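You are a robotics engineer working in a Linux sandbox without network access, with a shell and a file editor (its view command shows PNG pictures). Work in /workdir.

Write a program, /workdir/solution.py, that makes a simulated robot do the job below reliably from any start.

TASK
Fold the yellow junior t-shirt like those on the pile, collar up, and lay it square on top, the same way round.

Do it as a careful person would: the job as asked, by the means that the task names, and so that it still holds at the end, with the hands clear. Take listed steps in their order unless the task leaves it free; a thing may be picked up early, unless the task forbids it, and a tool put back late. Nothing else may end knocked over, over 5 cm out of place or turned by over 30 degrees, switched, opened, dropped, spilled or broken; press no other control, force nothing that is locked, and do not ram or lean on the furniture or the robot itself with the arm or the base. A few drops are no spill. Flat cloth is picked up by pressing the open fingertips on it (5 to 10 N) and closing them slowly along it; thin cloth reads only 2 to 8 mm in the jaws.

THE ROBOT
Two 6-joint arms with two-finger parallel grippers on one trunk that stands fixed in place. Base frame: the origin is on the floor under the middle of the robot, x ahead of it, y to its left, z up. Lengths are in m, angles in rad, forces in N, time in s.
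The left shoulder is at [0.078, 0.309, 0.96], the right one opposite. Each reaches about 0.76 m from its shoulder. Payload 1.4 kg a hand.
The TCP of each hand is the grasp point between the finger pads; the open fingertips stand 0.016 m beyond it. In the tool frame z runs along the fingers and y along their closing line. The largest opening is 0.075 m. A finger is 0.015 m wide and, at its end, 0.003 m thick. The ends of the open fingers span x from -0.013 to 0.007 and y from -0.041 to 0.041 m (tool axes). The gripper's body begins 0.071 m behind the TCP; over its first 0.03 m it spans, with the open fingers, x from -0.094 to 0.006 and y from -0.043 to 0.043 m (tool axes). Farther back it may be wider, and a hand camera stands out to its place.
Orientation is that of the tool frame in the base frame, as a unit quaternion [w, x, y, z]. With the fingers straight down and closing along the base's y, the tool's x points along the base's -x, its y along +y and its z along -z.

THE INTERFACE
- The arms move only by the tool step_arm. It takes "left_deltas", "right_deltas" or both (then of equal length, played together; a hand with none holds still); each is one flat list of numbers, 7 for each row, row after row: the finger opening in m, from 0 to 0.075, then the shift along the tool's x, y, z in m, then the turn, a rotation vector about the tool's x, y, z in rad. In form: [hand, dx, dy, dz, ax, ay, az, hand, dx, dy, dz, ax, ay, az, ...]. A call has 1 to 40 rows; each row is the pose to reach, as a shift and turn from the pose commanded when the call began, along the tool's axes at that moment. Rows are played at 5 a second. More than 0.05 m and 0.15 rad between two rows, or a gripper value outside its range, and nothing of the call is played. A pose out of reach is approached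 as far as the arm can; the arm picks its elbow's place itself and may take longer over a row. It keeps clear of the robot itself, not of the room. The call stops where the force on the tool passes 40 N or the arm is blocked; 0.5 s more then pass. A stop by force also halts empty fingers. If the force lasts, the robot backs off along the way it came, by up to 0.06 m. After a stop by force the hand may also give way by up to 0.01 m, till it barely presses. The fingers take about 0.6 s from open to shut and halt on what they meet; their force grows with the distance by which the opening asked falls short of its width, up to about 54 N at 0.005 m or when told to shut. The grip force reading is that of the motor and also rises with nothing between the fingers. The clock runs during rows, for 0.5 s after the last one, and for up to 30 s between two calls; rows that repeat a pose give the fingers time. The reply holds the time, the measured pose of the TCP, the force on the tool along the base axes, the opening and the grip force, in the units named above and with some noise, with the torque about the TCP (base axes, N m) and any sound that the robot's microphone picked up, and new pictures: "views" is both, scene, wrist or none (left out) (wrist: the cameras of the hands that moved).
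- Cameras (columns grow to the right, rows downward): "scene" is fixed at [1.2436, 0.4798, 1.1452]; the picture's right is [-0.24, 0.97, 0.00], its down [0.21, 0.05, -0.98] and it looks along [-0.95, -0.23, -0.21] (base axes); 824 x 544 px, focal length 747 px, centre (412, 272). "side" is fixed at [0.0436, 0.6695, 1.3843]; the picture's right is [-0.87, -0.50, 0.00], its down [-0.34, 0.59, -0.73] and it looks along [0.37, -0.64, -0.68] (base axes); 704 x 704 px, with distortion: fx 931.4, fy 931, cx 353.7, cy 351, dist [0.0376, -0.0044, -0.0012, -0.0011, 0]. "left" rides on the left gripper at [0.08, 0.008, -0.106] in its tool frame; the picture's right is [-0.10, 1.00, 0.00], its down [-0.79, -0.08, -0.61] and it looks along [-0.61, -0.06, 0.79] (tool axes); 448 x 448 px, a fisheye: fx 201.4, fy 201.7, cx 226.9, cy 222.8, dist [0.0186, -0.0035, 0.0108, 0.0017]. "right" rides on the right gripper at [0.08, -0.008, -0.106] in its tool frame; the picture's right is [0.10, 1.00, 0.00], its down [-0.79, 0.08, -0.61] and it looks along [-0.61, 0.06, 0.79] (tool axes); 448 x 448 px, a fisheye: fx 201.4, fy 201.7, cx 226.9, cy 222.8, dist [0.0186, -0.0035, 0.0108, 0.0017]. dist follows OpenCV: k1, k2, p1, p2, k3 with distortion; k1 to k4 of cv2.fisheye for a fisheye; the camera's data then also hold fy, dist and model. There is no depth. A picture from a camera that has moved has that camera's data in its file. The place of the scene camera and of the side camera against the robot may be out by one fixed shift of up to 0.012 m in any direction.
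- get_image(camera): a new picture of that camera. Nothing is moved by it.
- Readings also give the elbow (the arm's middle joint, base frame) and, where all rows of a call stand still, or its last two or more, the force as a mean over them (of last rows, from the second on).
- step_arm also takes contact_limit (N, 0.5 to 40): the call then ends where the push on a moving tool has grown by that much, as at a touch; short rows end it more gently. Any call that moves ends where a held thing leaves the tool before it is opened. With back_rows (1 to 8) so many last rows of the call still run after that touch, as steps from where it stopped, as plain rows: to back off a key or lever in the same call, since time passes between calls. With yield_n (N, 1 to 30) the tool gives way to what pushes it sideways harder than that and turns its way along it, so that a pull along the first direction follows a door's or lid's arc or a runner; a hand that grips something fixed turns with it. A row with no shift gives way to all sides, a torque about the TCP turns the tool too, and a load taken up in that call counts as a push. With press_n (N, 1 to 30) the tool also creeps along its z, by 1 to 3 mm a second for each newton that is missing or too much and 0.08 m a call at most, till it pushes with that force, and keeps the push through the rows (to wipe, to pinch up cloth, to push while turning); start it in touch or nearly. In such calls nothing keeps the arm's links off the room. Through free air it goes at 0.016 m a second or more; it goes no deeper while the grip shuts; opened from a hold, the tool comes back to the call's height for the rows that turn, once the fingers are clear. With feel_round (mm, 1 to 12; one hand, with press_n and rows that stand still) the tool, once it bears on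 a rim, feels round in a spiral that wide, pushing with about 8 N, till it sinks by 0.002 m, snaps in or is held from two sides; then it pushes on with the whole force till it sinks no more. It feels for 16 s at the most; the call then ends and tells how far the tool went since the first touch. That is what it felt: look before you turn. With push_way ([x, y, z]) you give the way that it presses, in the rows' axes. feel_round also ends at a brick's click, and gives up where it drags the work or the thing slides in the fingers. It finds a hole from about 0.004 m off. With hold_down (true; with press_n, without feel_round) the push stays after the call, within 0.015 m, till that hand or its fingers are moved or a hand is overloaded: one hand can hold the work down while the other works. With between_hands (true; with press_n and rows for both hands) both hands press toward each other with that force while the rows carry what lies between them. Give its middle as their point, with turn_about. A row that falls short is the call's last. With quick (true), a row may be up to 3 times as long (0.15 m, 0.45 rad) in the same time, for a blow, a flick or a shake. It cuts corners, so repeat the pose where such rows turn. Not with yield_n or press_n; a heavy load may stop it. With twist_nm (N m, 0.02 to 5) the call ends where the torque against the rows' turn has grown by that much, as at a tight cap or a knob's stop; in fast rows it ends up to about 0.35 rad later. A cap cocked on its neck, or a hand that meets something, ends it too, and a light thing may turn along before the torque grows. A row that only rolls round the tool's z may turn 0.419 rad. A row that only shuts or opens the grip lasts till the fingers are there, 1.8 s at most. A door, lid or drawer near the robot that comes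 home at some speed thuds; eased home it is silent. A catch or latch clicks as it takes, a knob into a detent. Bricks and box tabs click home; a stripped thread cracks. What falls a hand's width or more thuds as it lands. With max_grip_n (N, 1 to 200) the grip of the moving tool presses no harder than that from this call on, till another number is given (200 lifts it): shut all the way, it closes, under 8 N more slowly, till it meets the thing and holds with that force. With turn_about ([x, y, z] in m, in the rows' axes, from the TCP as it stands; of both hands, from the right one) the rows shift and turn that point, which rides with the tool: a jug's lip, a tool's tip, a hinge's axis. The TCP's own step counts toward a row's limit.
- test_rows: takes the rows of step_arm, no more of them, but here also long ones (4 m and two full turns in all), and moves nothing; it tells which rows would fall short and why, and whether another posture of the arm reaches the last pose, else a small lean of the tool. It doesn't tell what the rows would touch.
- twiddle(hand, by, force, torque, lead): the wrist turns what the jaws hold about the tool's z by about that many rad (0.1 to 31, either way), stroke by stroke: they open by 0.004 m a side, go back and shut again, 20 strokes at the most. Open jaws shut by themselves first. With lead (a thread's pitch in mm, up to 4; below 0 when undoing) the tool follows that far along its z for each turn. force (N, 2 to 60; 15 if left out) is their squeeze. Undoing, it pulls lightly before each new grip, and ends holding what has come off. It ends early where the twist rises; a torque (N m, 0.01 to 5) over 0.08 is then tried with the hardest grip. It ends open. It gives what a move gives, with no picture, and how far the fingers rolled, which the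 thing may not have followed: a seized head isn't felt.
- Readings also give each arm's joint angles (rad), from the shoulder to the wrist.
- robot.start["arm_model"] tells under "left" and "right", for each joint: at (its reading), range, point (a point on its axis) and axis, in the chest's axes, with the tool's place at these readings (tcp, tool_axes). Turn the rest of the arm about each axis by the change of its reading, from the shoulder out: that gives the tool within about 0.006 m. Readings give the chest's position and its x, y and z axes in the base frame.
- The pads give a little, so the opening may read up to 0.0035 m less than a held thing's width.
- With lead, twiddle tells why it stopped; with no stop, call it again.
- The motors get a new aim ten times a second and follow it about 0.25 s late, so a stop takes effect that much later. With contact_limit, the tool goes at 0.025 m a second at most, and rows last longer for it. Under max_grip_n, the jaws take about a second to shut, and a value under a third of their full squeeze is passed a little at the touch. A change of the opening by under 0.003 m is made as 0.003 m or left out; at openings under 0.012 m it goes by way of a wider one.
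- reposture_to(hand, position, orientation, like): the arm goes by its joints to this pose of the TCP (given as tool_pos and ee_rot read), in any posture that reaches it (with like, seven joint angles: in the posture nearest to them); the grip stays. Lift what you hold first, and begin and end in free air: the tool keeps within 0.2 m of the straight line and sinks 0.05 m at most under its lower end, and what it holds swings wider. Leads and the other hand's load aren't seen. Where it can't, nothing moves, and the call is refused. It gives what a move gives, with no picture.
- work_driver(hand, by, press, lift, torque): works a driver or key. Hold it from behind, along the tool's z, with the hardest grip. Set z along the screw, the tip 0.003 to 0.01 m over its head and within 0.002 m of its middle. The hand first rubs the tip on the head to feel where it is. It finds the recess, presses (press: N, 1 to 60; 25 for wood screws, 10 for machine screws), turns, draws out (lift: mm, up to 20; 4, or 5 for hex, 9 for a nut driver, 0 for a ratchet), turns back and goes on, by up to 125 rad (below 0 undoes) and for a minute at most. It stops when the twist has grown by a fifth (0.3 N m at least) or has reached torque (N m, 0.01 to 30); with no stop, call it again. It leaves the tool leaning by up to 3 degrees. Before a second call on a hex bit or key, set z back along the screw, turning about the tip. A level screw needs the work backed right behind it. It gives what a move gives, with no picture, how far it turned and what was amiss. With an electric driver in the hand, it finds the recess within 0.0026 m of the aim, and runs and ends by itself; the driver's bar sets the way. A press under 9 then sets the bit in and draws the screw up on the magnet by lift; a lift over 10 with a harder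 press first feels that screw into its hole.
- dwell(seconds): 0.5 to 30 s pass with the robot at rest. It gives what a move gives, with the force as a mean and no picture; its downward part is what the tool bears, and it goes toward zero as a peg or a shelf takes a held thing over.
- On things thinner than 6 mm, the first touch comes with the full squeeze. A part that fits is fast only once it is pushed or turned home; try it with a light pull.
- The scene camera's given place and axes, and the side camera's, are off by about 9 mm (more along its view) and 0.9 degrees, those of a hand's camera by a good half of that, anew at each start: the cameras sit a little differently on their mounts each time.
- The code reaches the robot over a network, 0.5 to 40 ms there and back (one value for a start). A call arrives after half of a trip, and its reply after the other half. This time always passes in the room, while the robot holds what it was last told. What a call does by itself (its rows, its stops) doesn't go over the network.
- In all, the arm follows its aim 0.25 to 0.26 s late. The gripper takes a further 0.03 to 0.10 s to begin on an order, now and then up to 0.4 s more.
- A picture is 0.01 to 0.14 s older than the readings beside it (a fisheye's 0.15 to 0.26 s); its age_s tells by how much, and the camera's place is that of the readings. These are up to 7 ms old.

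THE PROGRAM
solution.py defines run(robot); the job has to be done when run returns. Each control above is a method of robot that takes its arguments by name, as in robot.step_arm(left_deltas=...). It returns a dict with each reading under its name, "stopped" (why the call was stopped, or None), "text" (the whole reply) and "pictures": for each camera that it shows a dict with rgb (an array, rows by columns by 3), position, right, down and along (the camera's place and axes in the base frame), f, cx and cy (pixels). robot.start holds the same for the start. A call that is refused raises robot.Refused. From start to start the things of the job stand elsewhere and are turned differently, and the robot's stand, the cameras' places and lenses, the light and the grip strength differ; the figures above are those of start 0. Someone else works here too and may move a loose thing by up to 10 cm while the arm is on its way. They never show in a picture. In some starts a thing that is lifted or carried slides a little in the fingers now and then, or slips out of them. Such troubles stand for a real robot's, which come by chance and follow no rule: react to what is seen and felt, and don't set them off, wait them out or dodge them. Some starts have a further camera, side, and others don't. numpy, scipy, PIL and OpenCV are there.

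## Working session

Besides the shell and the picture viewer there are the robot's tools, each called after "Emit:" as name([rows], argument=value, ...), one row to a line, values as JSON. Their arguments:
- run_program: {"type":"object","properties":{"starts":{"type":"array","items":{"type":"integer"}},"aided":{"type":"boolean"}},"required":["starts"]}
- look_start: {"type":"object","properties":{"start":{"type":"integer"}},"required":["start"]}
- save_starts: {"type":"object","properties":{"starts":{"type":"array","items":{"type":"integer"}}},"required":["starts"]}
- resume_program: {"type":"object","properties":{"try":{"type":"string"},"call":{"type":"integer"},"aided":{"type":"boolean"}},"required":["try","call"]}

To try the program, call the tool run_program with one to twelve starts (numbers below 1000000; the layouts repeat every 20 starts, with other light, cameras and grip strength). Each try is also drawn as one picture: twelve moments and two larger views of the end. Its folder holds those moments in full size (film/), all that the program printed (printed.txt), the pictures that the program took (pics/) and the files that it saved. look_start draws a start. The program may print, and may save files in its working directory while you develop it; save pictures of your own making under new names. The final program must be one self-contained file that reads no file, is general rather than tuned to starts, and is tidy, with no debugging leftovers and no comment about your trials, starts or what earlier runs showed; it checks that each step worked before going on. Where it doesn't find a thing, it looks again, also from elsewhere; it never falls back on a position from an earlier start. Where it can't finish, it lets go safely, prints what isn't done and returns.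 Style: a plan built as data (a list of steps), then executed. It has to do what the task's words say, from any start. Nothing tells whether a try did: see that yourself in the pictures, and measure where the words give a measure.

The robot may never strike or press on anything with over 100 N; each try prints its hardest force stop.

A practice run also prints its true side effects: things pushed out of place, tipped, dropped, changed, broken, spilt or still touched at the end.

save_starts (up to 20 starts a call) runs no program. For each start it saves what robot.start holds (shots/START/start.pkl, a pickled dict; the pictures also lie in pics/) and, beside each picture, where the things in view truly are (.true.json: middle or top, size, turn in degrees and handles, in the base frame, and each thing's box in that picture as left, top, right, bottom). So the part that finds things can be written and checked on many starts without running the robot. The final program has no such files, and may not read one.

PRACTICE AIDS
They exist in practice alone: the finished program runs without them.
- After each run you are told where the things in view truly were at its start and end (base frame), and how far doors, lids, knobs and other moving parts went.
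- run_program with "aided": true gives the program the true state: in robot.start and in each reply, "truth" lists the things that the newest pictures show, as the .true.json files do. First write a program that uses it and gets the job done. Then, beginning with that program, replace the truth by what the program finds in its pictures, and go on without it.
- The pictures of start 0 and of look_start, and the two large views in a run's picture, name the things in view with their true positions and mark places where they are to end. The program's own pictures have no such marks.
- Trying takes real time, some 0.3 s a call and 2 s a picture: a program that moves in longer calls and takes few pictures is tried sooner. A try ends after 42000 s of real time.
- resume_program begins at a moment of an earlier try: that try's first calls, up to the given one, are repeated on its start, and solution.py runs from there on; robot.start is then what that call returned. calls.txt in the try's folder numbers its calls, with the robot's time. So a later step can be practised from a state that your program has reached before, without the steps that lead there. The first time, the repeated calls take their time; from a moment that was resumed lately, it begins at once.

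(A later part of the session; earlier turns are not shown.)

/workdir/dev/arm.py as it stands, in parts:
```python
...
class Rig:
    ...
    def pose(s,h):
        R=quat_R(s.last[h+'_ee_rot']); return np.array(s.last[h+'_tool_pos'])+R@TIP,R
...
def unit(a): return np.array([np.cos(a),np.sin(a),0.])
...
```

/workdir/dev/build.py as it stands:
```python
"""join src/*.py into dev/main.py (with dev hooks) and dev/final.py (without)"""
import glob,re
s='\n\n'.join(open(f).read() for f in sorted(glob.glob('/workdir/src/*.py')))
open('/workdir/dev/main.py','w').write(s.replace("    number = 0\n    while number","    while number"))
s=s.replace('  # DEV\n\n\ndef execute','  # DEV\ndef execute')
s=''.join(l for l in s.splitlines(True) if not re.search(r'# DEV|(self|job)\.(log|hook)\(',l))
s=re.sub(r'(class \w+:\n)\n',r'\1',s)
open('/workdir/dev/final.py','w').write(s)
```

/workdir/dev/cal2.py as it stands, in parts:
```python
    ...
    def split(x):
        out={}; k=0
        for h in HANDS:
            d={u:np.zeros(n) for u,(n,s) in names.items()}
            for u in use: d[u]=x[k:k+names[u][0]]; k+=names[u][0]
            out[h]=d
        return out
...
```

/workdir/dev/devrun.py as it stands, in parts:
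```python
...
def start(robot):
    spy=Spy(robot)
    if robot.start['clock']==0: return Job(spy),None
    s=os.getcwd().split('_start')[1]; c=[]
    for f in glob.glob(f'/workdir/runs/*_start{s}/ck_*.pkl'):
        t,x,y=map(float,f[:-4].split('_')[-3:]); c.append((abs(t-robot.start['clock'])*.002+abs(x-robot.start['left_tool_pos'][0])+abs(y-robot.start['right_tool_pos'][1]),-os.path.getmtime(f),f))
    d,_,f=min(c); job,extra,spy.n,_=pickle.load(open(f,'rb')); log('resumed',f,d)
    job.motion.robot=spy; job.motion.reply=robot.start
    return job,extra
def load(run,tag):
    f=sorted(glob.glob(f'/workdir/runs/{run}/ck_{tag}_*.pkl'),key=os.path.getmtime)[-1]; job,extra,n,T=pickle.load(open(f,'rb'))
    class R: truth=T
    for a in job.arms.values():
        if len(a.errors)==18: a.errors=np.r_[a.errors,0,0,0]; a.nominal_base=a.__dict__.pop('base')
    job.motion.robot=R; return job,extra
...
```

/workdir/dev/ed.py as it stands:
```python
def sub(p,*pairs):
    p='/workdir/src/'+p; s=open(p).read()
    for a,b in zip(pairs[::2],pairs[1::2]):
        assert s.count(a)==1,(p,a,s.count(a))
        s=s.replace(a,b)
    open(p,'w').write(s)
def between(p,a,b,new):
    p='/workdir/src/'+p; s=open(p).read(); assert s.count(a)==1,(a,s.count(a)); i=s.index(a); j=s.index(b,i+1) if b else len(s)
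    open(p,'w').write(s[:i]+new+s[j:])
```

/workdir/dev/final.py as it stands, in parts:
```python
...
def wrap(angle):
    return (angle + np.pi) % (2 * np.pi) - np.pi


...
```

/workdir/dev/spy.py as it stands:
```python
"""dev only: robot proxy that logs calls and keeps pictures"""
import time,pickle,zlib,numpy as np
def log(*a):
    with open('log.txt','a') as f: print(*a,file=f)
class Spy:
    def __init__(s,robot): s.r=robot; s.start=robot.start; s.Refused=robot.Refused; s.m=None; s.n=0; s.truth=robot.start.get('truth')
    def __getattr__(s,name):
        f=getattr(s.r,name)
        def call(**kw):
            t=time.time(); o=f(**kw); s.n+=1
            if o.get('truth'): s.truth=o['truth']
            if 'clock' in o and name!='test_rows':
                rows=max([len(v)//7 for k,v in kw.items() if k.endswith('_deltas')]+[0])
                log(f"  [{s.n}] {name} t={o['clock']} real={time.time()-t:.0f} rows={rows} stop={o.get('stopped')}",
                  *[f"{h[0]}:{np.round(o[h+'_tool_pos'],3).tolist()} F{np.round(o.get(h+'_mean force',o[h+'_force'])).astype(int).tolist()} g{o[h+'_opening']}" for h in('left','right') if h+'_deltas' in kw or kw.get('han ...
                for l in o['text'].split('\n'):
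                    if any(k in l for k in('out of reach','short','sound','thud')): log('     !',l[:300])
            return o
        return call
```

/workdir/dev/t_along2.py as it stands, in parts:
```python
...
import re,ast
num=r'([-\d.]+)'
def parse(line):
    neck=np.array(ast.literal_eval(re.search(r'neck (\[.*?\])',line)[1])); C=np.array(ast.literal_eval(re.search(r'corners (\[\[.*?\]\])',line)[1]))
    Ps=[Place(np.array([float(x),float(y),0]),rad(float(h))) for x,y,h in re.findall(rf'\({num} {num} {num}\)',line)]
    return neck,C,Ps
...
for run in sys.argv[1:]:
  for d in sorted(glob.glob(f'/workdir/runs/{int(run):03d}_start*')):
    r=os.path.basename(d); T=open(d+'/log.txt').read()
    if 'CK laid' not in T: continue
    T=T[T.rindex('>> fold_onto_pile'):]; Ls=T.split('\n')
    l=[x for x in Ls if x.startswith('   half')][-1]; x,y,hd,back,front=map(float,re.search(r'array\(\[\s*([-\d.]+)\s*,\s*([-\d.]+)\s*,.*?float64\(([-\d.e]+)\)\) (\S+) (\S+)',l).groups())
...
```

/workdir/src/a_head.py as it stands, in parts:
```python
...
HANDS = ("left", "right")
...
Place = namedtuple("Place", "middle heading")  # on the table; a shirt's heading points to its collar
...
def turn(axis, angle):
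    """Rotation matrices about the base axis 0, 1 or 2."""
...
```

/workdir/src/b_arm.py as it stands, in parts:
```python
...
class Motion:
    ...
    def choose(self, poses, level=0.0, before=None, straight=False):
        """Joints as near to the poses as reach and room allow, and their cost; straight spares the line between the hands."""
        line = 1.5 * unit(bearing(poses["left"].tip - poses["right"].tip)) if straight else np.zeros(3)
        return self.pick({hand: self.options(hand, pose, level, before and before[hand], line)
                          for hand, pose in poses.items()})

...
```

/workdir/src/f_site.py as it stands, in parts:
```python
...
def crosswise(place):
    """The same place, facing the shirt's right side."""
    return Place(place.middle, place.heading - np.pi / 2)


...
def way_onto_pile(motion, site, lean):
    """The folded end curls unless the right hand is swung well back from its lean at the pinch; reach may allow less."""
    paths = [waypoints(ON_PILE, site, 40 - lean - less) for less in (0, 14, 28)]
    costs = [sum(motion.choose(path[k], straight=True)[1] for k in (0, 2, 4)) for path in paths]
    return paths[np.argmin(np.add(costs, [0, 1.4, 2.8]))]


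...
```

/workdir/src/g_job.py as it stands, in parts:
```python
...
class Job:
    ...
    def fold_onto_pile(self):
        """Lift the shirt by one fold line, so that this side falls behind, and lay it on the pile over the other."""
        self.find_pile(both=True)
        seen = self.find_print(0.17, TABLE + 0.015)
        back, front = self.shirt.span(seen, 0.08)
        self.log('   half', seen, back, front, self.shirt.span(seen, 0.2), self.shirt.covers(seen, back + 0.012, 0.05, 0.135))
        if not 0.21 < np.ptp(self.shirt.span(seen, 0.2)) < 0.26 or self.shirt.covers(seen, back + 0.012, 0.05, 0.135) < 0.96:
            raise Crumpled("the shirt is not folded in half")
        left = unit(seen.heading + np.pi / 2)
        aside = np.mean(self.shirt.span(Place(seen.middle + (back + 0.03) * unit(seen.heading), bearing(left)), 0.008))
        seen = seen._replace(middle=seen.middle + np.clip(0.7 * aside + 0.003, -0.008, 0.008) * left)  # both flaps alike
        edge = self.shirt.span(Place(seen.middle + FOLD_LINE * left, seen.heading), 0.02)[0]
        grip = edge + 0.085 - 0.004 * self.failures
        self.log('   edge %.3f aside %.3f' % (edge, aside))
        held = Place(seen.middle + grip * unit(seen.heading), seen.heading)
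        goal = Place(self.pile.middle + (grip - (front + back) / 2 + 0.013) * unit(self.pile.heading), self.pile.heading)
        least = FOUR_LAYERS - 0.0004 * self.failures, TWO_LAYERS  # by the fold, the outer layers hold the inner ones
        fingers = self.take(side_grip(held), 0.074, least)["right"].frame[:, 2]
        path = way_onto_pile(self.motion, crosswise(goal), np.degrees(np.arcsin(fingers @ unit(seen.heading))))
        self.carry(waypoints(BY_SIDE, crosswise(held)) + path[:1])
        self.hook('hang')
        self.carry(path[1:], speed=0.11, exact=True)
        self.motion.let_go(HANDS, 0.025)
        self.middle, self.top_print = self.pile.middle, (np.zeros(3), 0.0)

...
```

```bash
cd /workdir/dev; cat > t_along3.py <<'EOF'
from devrun import *
import re
num=r'([-\d.]+)'
for run in sys.argv[1:]:
  for d in sorted(glob.glob(f'/workdir/runs/{int(run):03d}_start*')):
    r=os.path.basename(d); T=open(d+'/log.txt').read()
    if 'CK laid' not in T or int(r[-3:])%20 not in (0,4,6,18): continue
    T=T[T.rindex('>> fold_onto_pile'):]; Ls=T.split('\n')
    x,y,h=map(float,re.search(rf'pile \({num} {num} {num}\)',T).groups()); pile=Place(np.array([x,y,0]),rad(h))
    f=max(glob.glob(d+'/ck_*.pkl'),key=lambda f:float(f.split('_')[-3])); m=pickle.load(open(f,'rb'))[0].motion
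    for off in (.013,.004):
        goal=Place(pile.middle+(-.031+off)*unit(pile.heading),pile.heading)
        path=way_onto_pile(m,crosswise(goal),26); out=[]
        for k in (0,2,4,6,8):
            J,c=m.choose(path[k],straight=True); s=''
            for i,hd in enumerate(HANDS):
                z=turn(2,pile.heading-np.pi/2).T@m.arms[hd].pose(J[hd]).frame[:,2]
                s+='%3.0f/%2.0f'%(np.degrees(np.arcsin(z[1]))*(2*i-1),np.degrees(np.arctan2(z[0],-z[2])))
            out.append(s+' c%.2f'%c)
        print(r,off,' | '.join(out))
EOF
python3 t_along3.py 111 124
```

```text
111_start420 0.013  14/45 47/51 c0.46 |  14/50 42/39 c0.14 |  14/50 44/97 c2.34 |  18/52 32/52 c0.00 |  25/36 22/55 c0.20
111_start420 0.004  14/45 46/51 c0.46 |  14/50 39/35 c0.08 |  14/50 43/96 c0.60 |  18/52 32/52 c0.00 |  25/36 22/55 c0.16
111_start426 0.013  42/45  6/39 c0.18 |  42/50  8/24 c0.00 |  44/55  8/58 c0.04 |  38/52 12/52 c0.00 |  28/55 22/55 c0.00
111_start426 0.004  44/50  6/39 c0.19 |  42/50  8/24 c0.00 |  44/55  8/58 c0.04 |  38/52 12/52 c0.00 |  28/55 22/55 c0.00
111_start440 0.013  28/45 37/56 c0.77 |  28/50 31/42 c0.22 |  28/50 33/88 c0.73 |  28/52 22/52 c0.00 |  23/51 22/55 c0.05
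111_start440 0.004  28/45 37/56 c0.75 |  28/50 30/42 c0.22 |  28/50 30/84 c0.41 |  28/52 22/52 c0.00 |  28/55 22/55 c0.02
111_start446 0.013  44/50  6/39 c0.19 |  42/50  7/28 c0.02 |  45/60 12/64 c0.13 |  38/52 12/52 c0.00 |  28/55 22/55 c0.00
111_start446 0.004  44/50  6/39 c0.19 |  42/50  7/28 c0.02 |  43/65 12/64 c0.17 |  38/52 12/52 c0.00 |  28/55 22/55 c0.00
111_start460 0.013  14/45 46/51 c0.45 |  14/50 42/39 c0.14 |  14/50 44/97 c3.26 |  18/52 32/52 c0.00 |  24/40 22/55 c0.11
111_start460 0.004  14/45 45/51 c0.44 |  14/50 39/35 c0.08 |  14/50 44/97 c1.46 |  18/52 32/52 c0.00 |  24/40 22/55 c0.09
124_start384 0.013  44/50  7/35 c0.13 |  42/50  8/24 c0.00 |  45/60  8/58 c0.07 |  38/52 12/52 c0.00 |  28/55 22/55 c0.00
124_start384 0.004  44/50  6/35 c0.14 |  42/50  8/24 c0.00 |  45/60  8/58 c0.07 |  38/52 12/52 c0.00 |  28/55 22/55 c0.00
124_start386 0.013  42/45  6/39 c0.18 |  42/50  8/24 c0.00 |  44/55  8/58 c0.04 |  38/52 12/52 c0.00 |  28/55 22/55 c0.00
124_start386 0.004  44/50  5/39 c0.19 |  42/50  8/24 c0.01 |  44/55  8/58 c0.04 |  38/52 12/52 c0.00 |  28/55 22/55 c0.00
124_start400 0.013  28/45 30/57 c0.67 |  28/50 30/42 c0.22 |  28/50 30/84 c0.41 |  28/52 22/52 c0.00 |  24/40 22/55 c0.09
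124_start400 0.004  28/45 34/52 c0.58 |  28/50 23/43 c0.20 |  28/50 29/80 c0.31 |  28/52 22/52 c0.00 |  29/44 22/55 c0.06
124_start404 0.013  44/50 11/35 c0.14 |  42/50  8/24 c0.01 |  44/78  8/58 c0.31 |  38/52 12/52 c0.00 |  28/55 22/55 c0.00
124_start404 0.004  44/50 10/35 c0.13 |  42/50  8/20 c0.00 |  44/84  8/54 c0.40 |  38/52 12/52 c0.00 |  28/55 22/55 c0.00
124_start406 0.013  44/50  6/39 c0.19 |  42/50  7/28 c0.02 |  45/60  8/62 c0.10 |  38/52 12/52 c0.00 |  28/55 22/55 c0.00
124_start406 0.004  44/50  6/39 c0.19 |  42/50  7/28 c0.02 |  45/60  7/62 c0.11 |  38/52 12/52 c0.00 |  28/55 22/55 c0.00
124_start418 0.013  46/55  7/35 c0.17 |  42/50  8/24 c0.00 |  44/70  8/58 c0.18 |  38/52 12/52 c0.00 |  28/55 22/55 c0.00
124_start418 0.004  46/55  6/35 c0.17 |  42/50  8/24 c0.00 |  45/76  8/58 c0.27 |  38/52 12/52 c0.00 |  28/55 22/55 c0.00
```

```bash
cd /workdir/dev; cat > /tmp/e1.py <<'EOF'
from ed import *
sub('g_job.py','''        goal = Place(self.pile.middle + (grip - (front + back) / 2 + 0.013) * unit(self.pile.heading), self.pile.heading)
''','''        lead = np.interp(wrap(self.pile.heading), rad([70, 100]), [0.012, 0.004])  # the cloth lands so far short of its aim
        goal = Place(self.pile.middle + (grip - (front + back) / 2 + lead) * unit(self.pile.heading), self.pile.heading)
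''')
EOF
PYTHONPATH=.:$PYTHONPATH python3 /tmp/e1.py && python3 build.py && diff final.py final_125.py; cp final.py final_128.py; cp -r ../src src_128; cp final_128.py ../solution.py; python3 -c "import ast;ast.parse(open('/workdir/solution.py').read())"
```

```text
1626,1627c1626
<         lead = np.interp(wrap(self.pile.heading), rad([70, 100]), [0.012, 0.004])  # the cloth lands so far short of its aim
<         goal = Place(self.pile.middle + (grip - (front + back) / 2 + lead) * unit(self.pile.heading), self.pile.heading)
---
>         goal = Place(self.pile.middle + (grip - (front + back) / 2 + 0.013) * unit(self.pile.heading), self.pile.heading)
```

Emit:
run_program(starts=[366,378,380,464,377,373,365,369,370,379,363,372])

```text
start 366: the program ran to its end; ended at 468 s after 209 calls; force stops 0; side effects: none; picture: runs/128_start366/film.png
truly, at the start (base frame, m): yellow junior t-shirt middle [0.441, 0.092, 0.77], its own corners (two of the hem, then the upper outer ends) [[0.41, 0.074, 0.742], [0.457, 0.073, 0.742], [0.513, 0.035, 0.741], [0.395, 0.176, 0.741]], the middle of its top edge [0.491, 0.134, 0.741], 21% lying open
truly, at the end (base frame, m): yellow junior t-shirt middle [0.692, 0.001, 0.81], its own corners (two of the hem, then the upper outer ends) [[0.727, 0.073, 0.807], [0.765, -0.017, 0.812], [0.691, -0.003, 0.803], [0.751, 0.017, 0.808]], the middle of its top edge [0.8, 0.075, 0.804], 35% lying open; folded yellow t-shirt middle [0.708, 0.017, 0.792], turned -58.0 degrees; folded yellow t-shirt middle [0.713, 0.011, 0.771], turned -57.0 degrees; folded yellow t-shirt middle [0.716, 0.008, 0.75], turned -58.0 degrees
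The shirt lies folded on the pile.

start 378: the program ran to its end; ended at 513 s after 229 calls; force stops 0; side effects: none; picture: runs/128_start378/film.png
truly, at the start (base frame, m): yellow junior t-shirt middle [0.371, 0.094, 0.77], its own corners (two of the hem, then the upper outer ends) [[0.343, 0.07, 0.742], [0.39, 0.079, 0.742], [0.452, 0.052, 0.741], [0.31, 0.168, 0.741]], the middle of its top edge [0.412, 0.145, 0.741], 21% lying open; folded yellow t-shirt middle [0.639, -0.129, 0.792], turned -19.0 degrees; folded yellow t-shirt middle [0.642, -0.133, 0.771], turned -18.0 degrees; folded yellow t-shirt middle [0.649, -0.129, 0.75], turned -21.0 degrees
truly, at the end (base frame, m): yellow junior t-shirt middle [0.63, -0.157, 0.812], its own corners (two of the hem, then the upper outer ends) [[0.636, -0.075, 0.806], [0.696, -0.12, 0.811], [0.635, -0.149, 0.809], [0.642, -0.107, 0.817]], the middle of its top edge [0.676, -0.039, 0.804], 35% lying open; folded yellow t-shirt middle [0.63, -0.14, 0.792], turned -23.0 degrees; folded yellow t-shirt middle [0.632, -0.142, 0.771], turned -23.0 degrees; folded yellow t-shirt middle [0.634, -0.142, 0.75], turned -24.0 degrees
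The shirt lies folded on the pile.

start 380: the program ran to its end; ended at 981 s after 414 calls; force stops 0; side effects: junior pile was pushed out of place; picture: runs/128_start380/film.png
truly, at the start (base frame, m): yellow junior t-shirt middle [0.365, 0.343, 0.77], its own corners (two of the hem, then the upper outer ends) [[0.351, 0.309, 0.742], [0.389, 0.337, 0.742], [0.456, 0.342, 0.741], [0.277, 0.381, 0.741]], the middle of its top edge [0.379, 0.406, 0.741], 21% lying open; folded yellow t-shirt middle [0.538, 0.168, 0.792], turned -35.0 degrees; folded yellow t-shirt middle [0.534, 0.172, 0.771], turned -33.0 degrees; folded yellow t-shirt middle [0.542, 0.174, 0.75], turned -36.0 degrees
truly, at the end (base frame, m): yellow junior t-shirt middle [0.452, 0.273, 0.745], its own corners (two of the hem, then the upper outer ends) [[0.224, 0.173, 0.729], [0.294, 0.452, 0.742], [0.584, 0.443, 0.741], [0.511, 0.101, 0.741]], the middle of its top edge [0.633, 0.223, 0.748], 87% lying open; folded yellow t-shirt middle [0.373, 0.671, 0.792], turned -59.0 degrees; folded yellow t-shirt middle [0.376, 0.667, 0.771], turned -58.0 degrees; folded yellow t-shirt middle [0.38, 0.666, 0.75], turned -56.0 degrees
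Could not open the shirt out: a hand got too little cloth or too much
Could not spread the shirt flat: the hem does not lie open
Could not open the shirt out: a hand got too little cloth or too much
Could not fold the shirt in half: the print does not show
Could not fold the shirt in half: the shirt does not lie flat
Could not fold the shirt in half: the print does not show
Could not fold the shirt in half: the print does not show
Could not slide the pile back to its place: the pile is not where it should be
Could not slide the pile back to its place: the pile is not where it should be
Could not slide the pile back to its place: the pile is not where it should be
Not done: fold the shirt in half; have all of it on the table; have the pile where both hands reach it; fold its sides under and lay it on the pile; pat the folded shirt even; slide the pile back to its place

start 464: the program ran to its end; ended at 493 s after 212 calls; force stops 0; side effects: none; picture: runs/128_start464/film.png
truly, at the start (base frame, m): yellow junior t-shirt middle [0.45, 0.074, 0.77], its own corners (two of the hem, then the upper outer ends) [[0.423, 0.049, 0.742], [0.469, 0.059, 0.742], [0.532, 0.033, 0.741], [0.387, 0.146, 0.741]], the middle of its top edge [0.49, 0.125, 0.741], 20% lying open
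truly, at the end (base frame, m): yellow junior t-shirt middle [0.672, -0.118, 0.813], its own corners (two of the hem, then the upper outer ends) [[0.693, -0.022, 0.804], [0.734, -0.09, 0.806], [0.664, -0.106, 0.803], [0.719, -0.099, 0.815]], the middle of its top edge [0.748, -0.025, 0.806], 32% lying open; folded yellow t-shirt middle [0.678, -0.097, 0.792], turned -40.0 degrees; folded yellow t-shirt middle [0.677, -0.094, 0.771], turned -39.0 degrees; folded yellow t-shirt middle [0.684, -0.095, 0.75], turned -40.0 degrees
The shirt lies folded on the pile.

start 377: the program ran to its end; ended at 463 s after 185 calls; force stops 0; side effects: none; picture: runs/128_start377/film.png
truly, at the start (base frame, m): yellow junior t-shirt middle [0.344, -0.024, 0.77], its own corners (two of the hem, then the upper outer ends) [[0.308, -0.023, 0.742], [0.348, -0.048, 0.742], [0.375, -0.11, 0.741], [0.349, 0.071, 0.741]], the middle of its top edge [0.409, -0.015, 0.741], 21% lying open; folded yellow t-shirt middle [0.467, -0.224, 0.792], turned -75.0 degrees; folded yellow t-shirt middle [0.466, -0.223, 0.771], turned -73.0 degrees; folded yellow t-shirt middle [0.474, -0.225, 0.75], turned -76.0 degrees
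truly, at the end (base frame, m): yellow junior t-shirt middle [0.467, -0.222, 0.814], its own corners (two of the hem, then the upper outer ends) [[0.532, -0.163, 0.809], [0.54, -0.23, 0.81], [0.503, -0.186, 0.804], [0.494, -0.248, 0.814]], the middle of its top edge [0.578, -0.165, 0.805], 32% lying open; folded yellow t-shirt middle [0.469, -0.218, 0.792], turned -71.0 degrees; folded yellow t-shirt middle [0.469, -0.22, 0.771], turned -70.0 degrees; folded yellow t-shirt middle [0.473, -0.222, 0.75], turned -70.0 degrees
The shirt lies folded on the pile.

start 373: the program ran to its end; ended at 464 s after 190 calls; force stops 0; side effects: none; picture: runs/128_start373/film.png
truly, at the start (base frame, m): yellow junior t-shirt middle [0.534, 0.145, 0.77], its own corners (two of the hem, then the upper outer ends) [[0.498, 0.152, 0.742], [0.533, 0.12, 0.742], [0.55, 0.055, 0.741], [0.555, 0.238, 0.741]], the middle of its top edge [0.599, 0.142, 0.741], 20% lying open; folded yellow t-shirt middle [0.504, -0.154, 0.792], turned -104.0 degrees; folded yellow t-shirt middle [0.502, -0.159, 0.771], turned -103.0 degrees; folded yellow t-shirt middle [0.507, -0.164, 0.75], turned -105.0 degrees
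truly, at the end (base frame, m): yellow junior t-shirt middle [0.49, -0.152, 0.813], its own corners (two of the hem, then the upper outer ends) [[0.586, -0.139, 0.804], [0.556, -0.195, 0.804], [0.498, -0.139, 0.803], [0.517, -0.184, 0.816]], the middle of its top edge [0.609, -0.188, 0.803], 31% lying open; folded yellow t-shirt middle [0.5, -0.154, 0.792], turned -109.0 degrees; folded yellow t-shirt middle [0.497, -0.155, 0.771], turned -108.0 degrees; folded yellow t-shirt middle [0.5, -0.159, 0.75], turned -109.0 degrees
The shirt lies folded on the pile.

start 365: the program ran to its end; ended at 433 s after 162 calls; force stops 0; side effects: none; picture: runs/128_start365/film.png
truly, at the start (base frame, m): yellow junior t-shirt middle [0.426, -0.106, 0.77], its own corners (two of the hem, then the upper outer ends) [[0.39, -0.107, 0.742], [0.432, -0.129, 0.742], [0.464, -0.189, 0.741], [0.423, -0.01, 0.741]], the middle of its top edge [0.49, -0.091, 0.741], 21% lying open; folded yellow t-shirt middle [0.467, -0.351, 0.792], turned -78.0 degrees; folded yellow t-shirt middle [0.467, -0.347, 0.771], turned -77.0 degrees; folded yellow t-shirt middle [0.475, -0.35, 0.75], turned -80.0 degrees
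truly, at the end (base frame, m): yellow junior t-shirt middle [0.457, -0.351, 0.813], its own corners (two of the hem, then the upper outer ends) [[0.533, -0.29, 0.805], [0.534, -0.36, 0.803], [0.467, -0.33, 0.803], [0.499, -0.371, 0.811]], the middle of its top edge [0.571, -0.316, 0.804], 31% lying open; folded yellow t-shirt middle [0.467, -0.346, 0.792], turned -75.0 degrees; folded yellow t-shirt middle [0.467, -0.344, 0.771], turned -74.0 degrees; folded yellow t-shirt middle [0.472, -0.347, 0.75], turned -74.0 degrees
The shirt lies folded on the pile.

start 369: the program ran to its end; ended at 384 s after 155 calls; force stops 0; side effects: none; picture: runs/128_start369/film.png
truly, at the start (base frame, m): yellow junior t-shirt middle [0.399, -0.022, 0.77], its own corners (two of the hem, then the upper outer ends) [[0.367, -0.041, 0.742], [0.415, -0.041, 0.742], [0.471, -0.079, 0.741], [0.352, 0.061, 0.741]], the middle of its top edge [0.449, 0.019, 0.741], 21% lying open; folded yellow t-shirt middle [0.393, -0.268, 0.792], turned -77.0 degrees; folded yellow t-shirt middle [0.393, -0.265, 0.771], turned -76.0 degrees; folded yellow t-shirt middle [0.4, -0.268, 0.75], turned -78.0 degrees
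truly, at the end (base frame, m): yellow junior t-shirt middle [0.373, -0.281, 0.813], its own corners (two of the hem, then the upper outer ends) [[0.453, -0.22, 0.81], [0.431, -0.304, 0.813], [0.38, -0.272, 0.803], [0.422, -0.305, 0.816]], the middle of its top edge [0.5, -0.256, 0.804], 33% lying open; folded yellow t-shirt middle [0.388, -0.271, 0.792], turned -81.0 degrees; folded yellow t-shirt middle [0.389, -0.266, 0.771], turned -80.0 degrees; folded yellow t-shirt middle [0.392, -0.269, 0.75], turned -80.0 degrees
The shirt lies folded on the pile.

start 370: the program ran to its end; ended at 448 s after 182 calls; force stops 0; side effects: none; picture: runs/128_start370/film.png
truly, at the start (base frame, m): yellow junior t-shirt middle [0.37, -0.038, 0.77], its own corners (two of the hem, then the upper outer ends) [[0.334, -0.039, 0.742], [0.374, -0.062, 0.742], [0.405, -0.123, 0.741], [0.371, 0.057, 0.741]], the middle of its top edge [0.434, -0.027, 0.741], 20% lying open; folded yellow t-shirt middle [0.43, -0.311, 0.792], turned -92.0 degrees; folded yellow t-shirt middle [0.429, -0.311, 0.771], turned -91.0 degrees; folded yellow t-shirt middle [0.434, -0.319, 0.75], turned -93.0 degrees
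truly, at the end (base frame, m): yellow junior t-shirt middle [0.427, -0.318, 0.813], its own corners (two of the hem, then the upper outer ends) [[0.518, -0.284, 0.813], [0.485, -0.348, 0.808], [0.468, -0.302, 0.803], [0.439, -0.357, 0.811]], the middle of its top edge [0.551, -0.313, 0.8], 31% lying open; folded yellow t-shirt middle [0.431, -0.316, 0.792], turned -95.0 degrees; folded yellow t-shirt middle [0.431, -0.319, 0.771], turned -94.0 degrees; folded yellow t-shirt middle [0.434, -0.324, 0.75], turned -95.0 degrees
The shirt lies folded on the pile.

start 379: the program ran to its end; ended at 511 s after 220 calls; force stops 0; side effects: none; picture: runs/128_start379/film.png
truly, at the start (base frame, m): yellow junior t-shirt middle [0.517, -0.099, 0.77], its own corners (two of the hem, then the upper outer ends) [[0.482, -0.091, 0.742], [0.516, -0.123, 0.742], [0.53, -0.19, 0.741], [0.541, -0.007, 0.741]], the middle of its top edge [0.582, -0.103, 0.741], 21% lying open; folded yellow t-shirt middle [0.451, -0.468, 0.792], turned -118.0 degrees; folded yellow t-shirt middle [0.447, -0.463, 0.771], turned -116.0 degrees; folded yellow t-shirt middle [0.45, -0.472, 0.75], turned -119.0 degrees
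truly, at the end (base frame, m): yellow junior t-shirt middle [0.447, -0.46, 0.814], its own corners (two of the hem, then the upper outer ends) [[0.531, -0.455, 0.807], [0.493, -0.51, 0.804], [0.444, -0.445, 0.809], [0.497, -0.496, 0.811]], the middle of its top edge [0.555, -0.533, 0.804], 33% lying open; folded yellow t-shirt middle [0.462, -0.463, 0.792], turned -118.0 degrees; folded yellow t-shirt middle [0.459, -0.459, 0.771], turned -118.0 degrees; folded yellow t-shirt middle [0.458, -0.462, 0.75], turned -117.0 degrees
The shirt lies folded on the pile.

start 363: the program ran to its end; ended at 459 s after 203 calls; force stops 0; side effects: none; picture: runs/128_start363/film.png
truly, at the start (base frame, m): yellow junior t-shirt middle [0.59, -0.16, 0.77], its own corners (two of the hem, then the upper outer ends) [[0.555, -0.171, 0.742], [0.601, -0.181, 0.742], [0.648, -0.231, 0.741], [0.563, -0.068, 0.741]], the middle of its top edge [0.648, -0.13, 0.741], 21% lying open; folded yellow t-shirt middle [0.514, -0.533, 0.792], turned -102.0 degrees; folded yellow t-shirt middle [0.512, -0.54, 0.771], turned -101.0 degrees; folded yellow t-shirt middle [0.517, -0.545, 0.75], turned -103.0 degrees
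truly, at the end (base frame, m): yellow junior t-shirt middle [0.527, -0.534, 0.813], its own corners (two of the hem, then the upper outer ends) [[0.614, -0.524, 0.81], [0.583, -0.594, 0.815], [0.555, -0.523, 0.803], [0.534, -0.577, 0.813]], the middle of its top edge [0.652, -0.549, 0.804], 32% lying open; folded yellow t-shirt middle [0.538, -0.529, 0.792], turned -103.0 degrees; folded yellow t-shirt middle [0.537, -0.535, 0.771], turned -102.0 degrees; folded yellow t-shirt middle [0.54, -0.539, 0.75], turned -102.0 degrees
The shirt lies folded on the pile.

start 372: the program ran to its end; ended at 444 s after 177 calls; force stops 0; side effects: none; picture: runs/128_start372/film.png
truly, at the start (base frame, m): yellow junior t-shirt middle [0.428, -0.197, 0.77], its own corners (two of the hem, then the upper outer ends) [[0.393, -0.207, 0.742], [0.438, -0.22, 0.742], [0.482, -0.271, 0.741], [0.405, -0.105, 0.741]], the middle of its top edge [0.487, -0.17, 0.741], 21% lying open; folded yellow t-shirt middle [0.477, -0.478, 0.792], turned -86.0 degrees; folded yellow t-shirt middle [0.478, -0.475, 0.771], turned -85.0 degrees; folded yellow t-shirt middle [0.484, -0.482, 0.75], turned -88.0 degrees
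truly, at the end (base frame, m): yellow junior t-shirt middle [0.443, -0.474, 0.813], its own corners (two of the hem, then the upper outer ends) [[0.523, -0.434, 0.806], [0.517, -0.503, 0.804], [0.451, -0.459, 0.803], [0.492, -0.5, 0.812]], the middle of its top edge [0.562, -0.473, 0.804], 31% lying open; folded yellow t-shirt middle [0.461, -0.473, 0.792], turned -90.0 degrees; folded yellow t-shirt middle [0.462, -0.472, 0.771], turned -89.0 degrees; folded yellow t-shirt middle [0.463, -0.476, 0.75], turned -90.0 degrees
The shirt lies folded on the pile.
```

```bash
cd /workdir
cat > /tmp/t128.py <<'EOF'
import numpy as np
D={366:([.692,.001],[.8,.075,.804],[.708,.017],-58),378:([.63,-.157],[.676,-.039,.804],[.63,-.14],-23),464:([.672,-.118],[.748,-.025,.806],[.678,-.097],-40),
377:([.467,-.222],[.578,-.165,.805],[.469,-.218],-71),373:([.49,-.152],[.609,-.188,.803],[.5,-.154],-109),365:([.457,-.351],[.571,-.316,.804],[.467,-.346],-75),
369:([.373,-.281],[.5,-.256,.804],[.388,-.271],-81),370:([.427,-.318],[.551,-.313,.8],[.431,-.316],-95),379:([.447,-.46],[.555,-.533,.804],[.462,-.463],-118),
363:([.527,-.534],[.652,-.549,.804],[.538,-.529],-103),372:([.443,-.474],[.562,-.473,.804],[.461,-.473],-90)}
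for s,(m,n,p,t) in D.items():
    h=np.radians(t+90); R=np.array([[np.cos(h),np.sin(h)],[-np.sin(h),np.cos(h)]])
    a=R@(np.array(m)-p)*1e3; b=R@(np.array(n[:2])-p)*1e3
    print(s,'middle',a.round(),'neck',b.round(),n[2],'turn %.0f'%np.degrees(np.arctan2(*(b-a)[::-1])))
EOF
python3 /tmp/t128.py; rm -f v/s.png; cd dev; python3 judge2.py 480 128 366 378 464 377 373 365 369 370 379 363 372
```

```text
366 middle [-22.  -5.] neck [109.   0.] 0.804 turn 2
378 middle [-16.  -7.] neck [111.  -3.] 0.804 turn 2
464 middle [-20.  -9.] neck [100.  -7.] 0.806 turn 1
377 middle [-3. -3.] neck [120.  15.] 0.805 turn 8
373 middle [-10.  -1.] neck [114.   3.] 0.803 turn 2
365 middle [-11.  -2.] neck [108.   2.] 0.804 turn 2
369 middle [-16.  -8.] neck [113.  -3.] 0.804 turn 2
370 middle [-4. -2.] neck [119.  13.] 0.8 turn 7
379 middle [-15.  -4.] neck [115. -18.] 0.804 turn -6
363 middle [-10.  -7.] neck [116.   6.] 0.804 turn 6
372 middle [-18.  -1.] neck [101.   0.] 0.804 turn 0
363 [0.73 228x201] [0.79 232x202] [0.90 229x201] [1.45 226x201] [1.86 221x205] green/flag 1.593
365 [0.59 221x205] [0.78 230x205] [0.91 218x207] [1.12 226x208] [1.12 225x206] green/flag 1.581
366 [0.65 246x223] [0.80 246x221] [1.01 244x224] [1.08 265x217] [1.38 235x218] green/flag 1.609
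369 [0.87 248x207] [0.89 236x213] [0.90 237x206] [1.11 285x229] [1.15 284x229] green/flag 1.606
370 [0.67 231x194] [0.73 258x195] [0.95 232x199] [1.18 228x191] [1.30 238x199] green/flag 1.573
372 [0.60 255x213] [0.71 227x206] [0.73 223x205] [0.74 216x201] [0.83 235x221] green/flag 1.605
373 [0.50 233x193] [0.66 242x193] [1.07 222x196] [1.09 230x194] [1.20 228x190] green/flag 1.558
377 [0.59 257x206] [0.64 246x205] [0.87 259x202] [0.90 237x198] [1.00 249x204] green/flag 1.584
378 [0.82 229x216] [0.86 229x214] [1.13 258x222] [1.16 251x228] [1.21 228x223] green/flag 1.543
379 [0.68 235x204] [0.91 248x201] [0.94 243x199] [1.04 241x206] [1.39 233x196] green/flag 1.604
464 [0.57 218x214] [0.57 219x214] [0.65 250x216] [0.96 263x216] [0.98 263x214] green/flag 1.539
```

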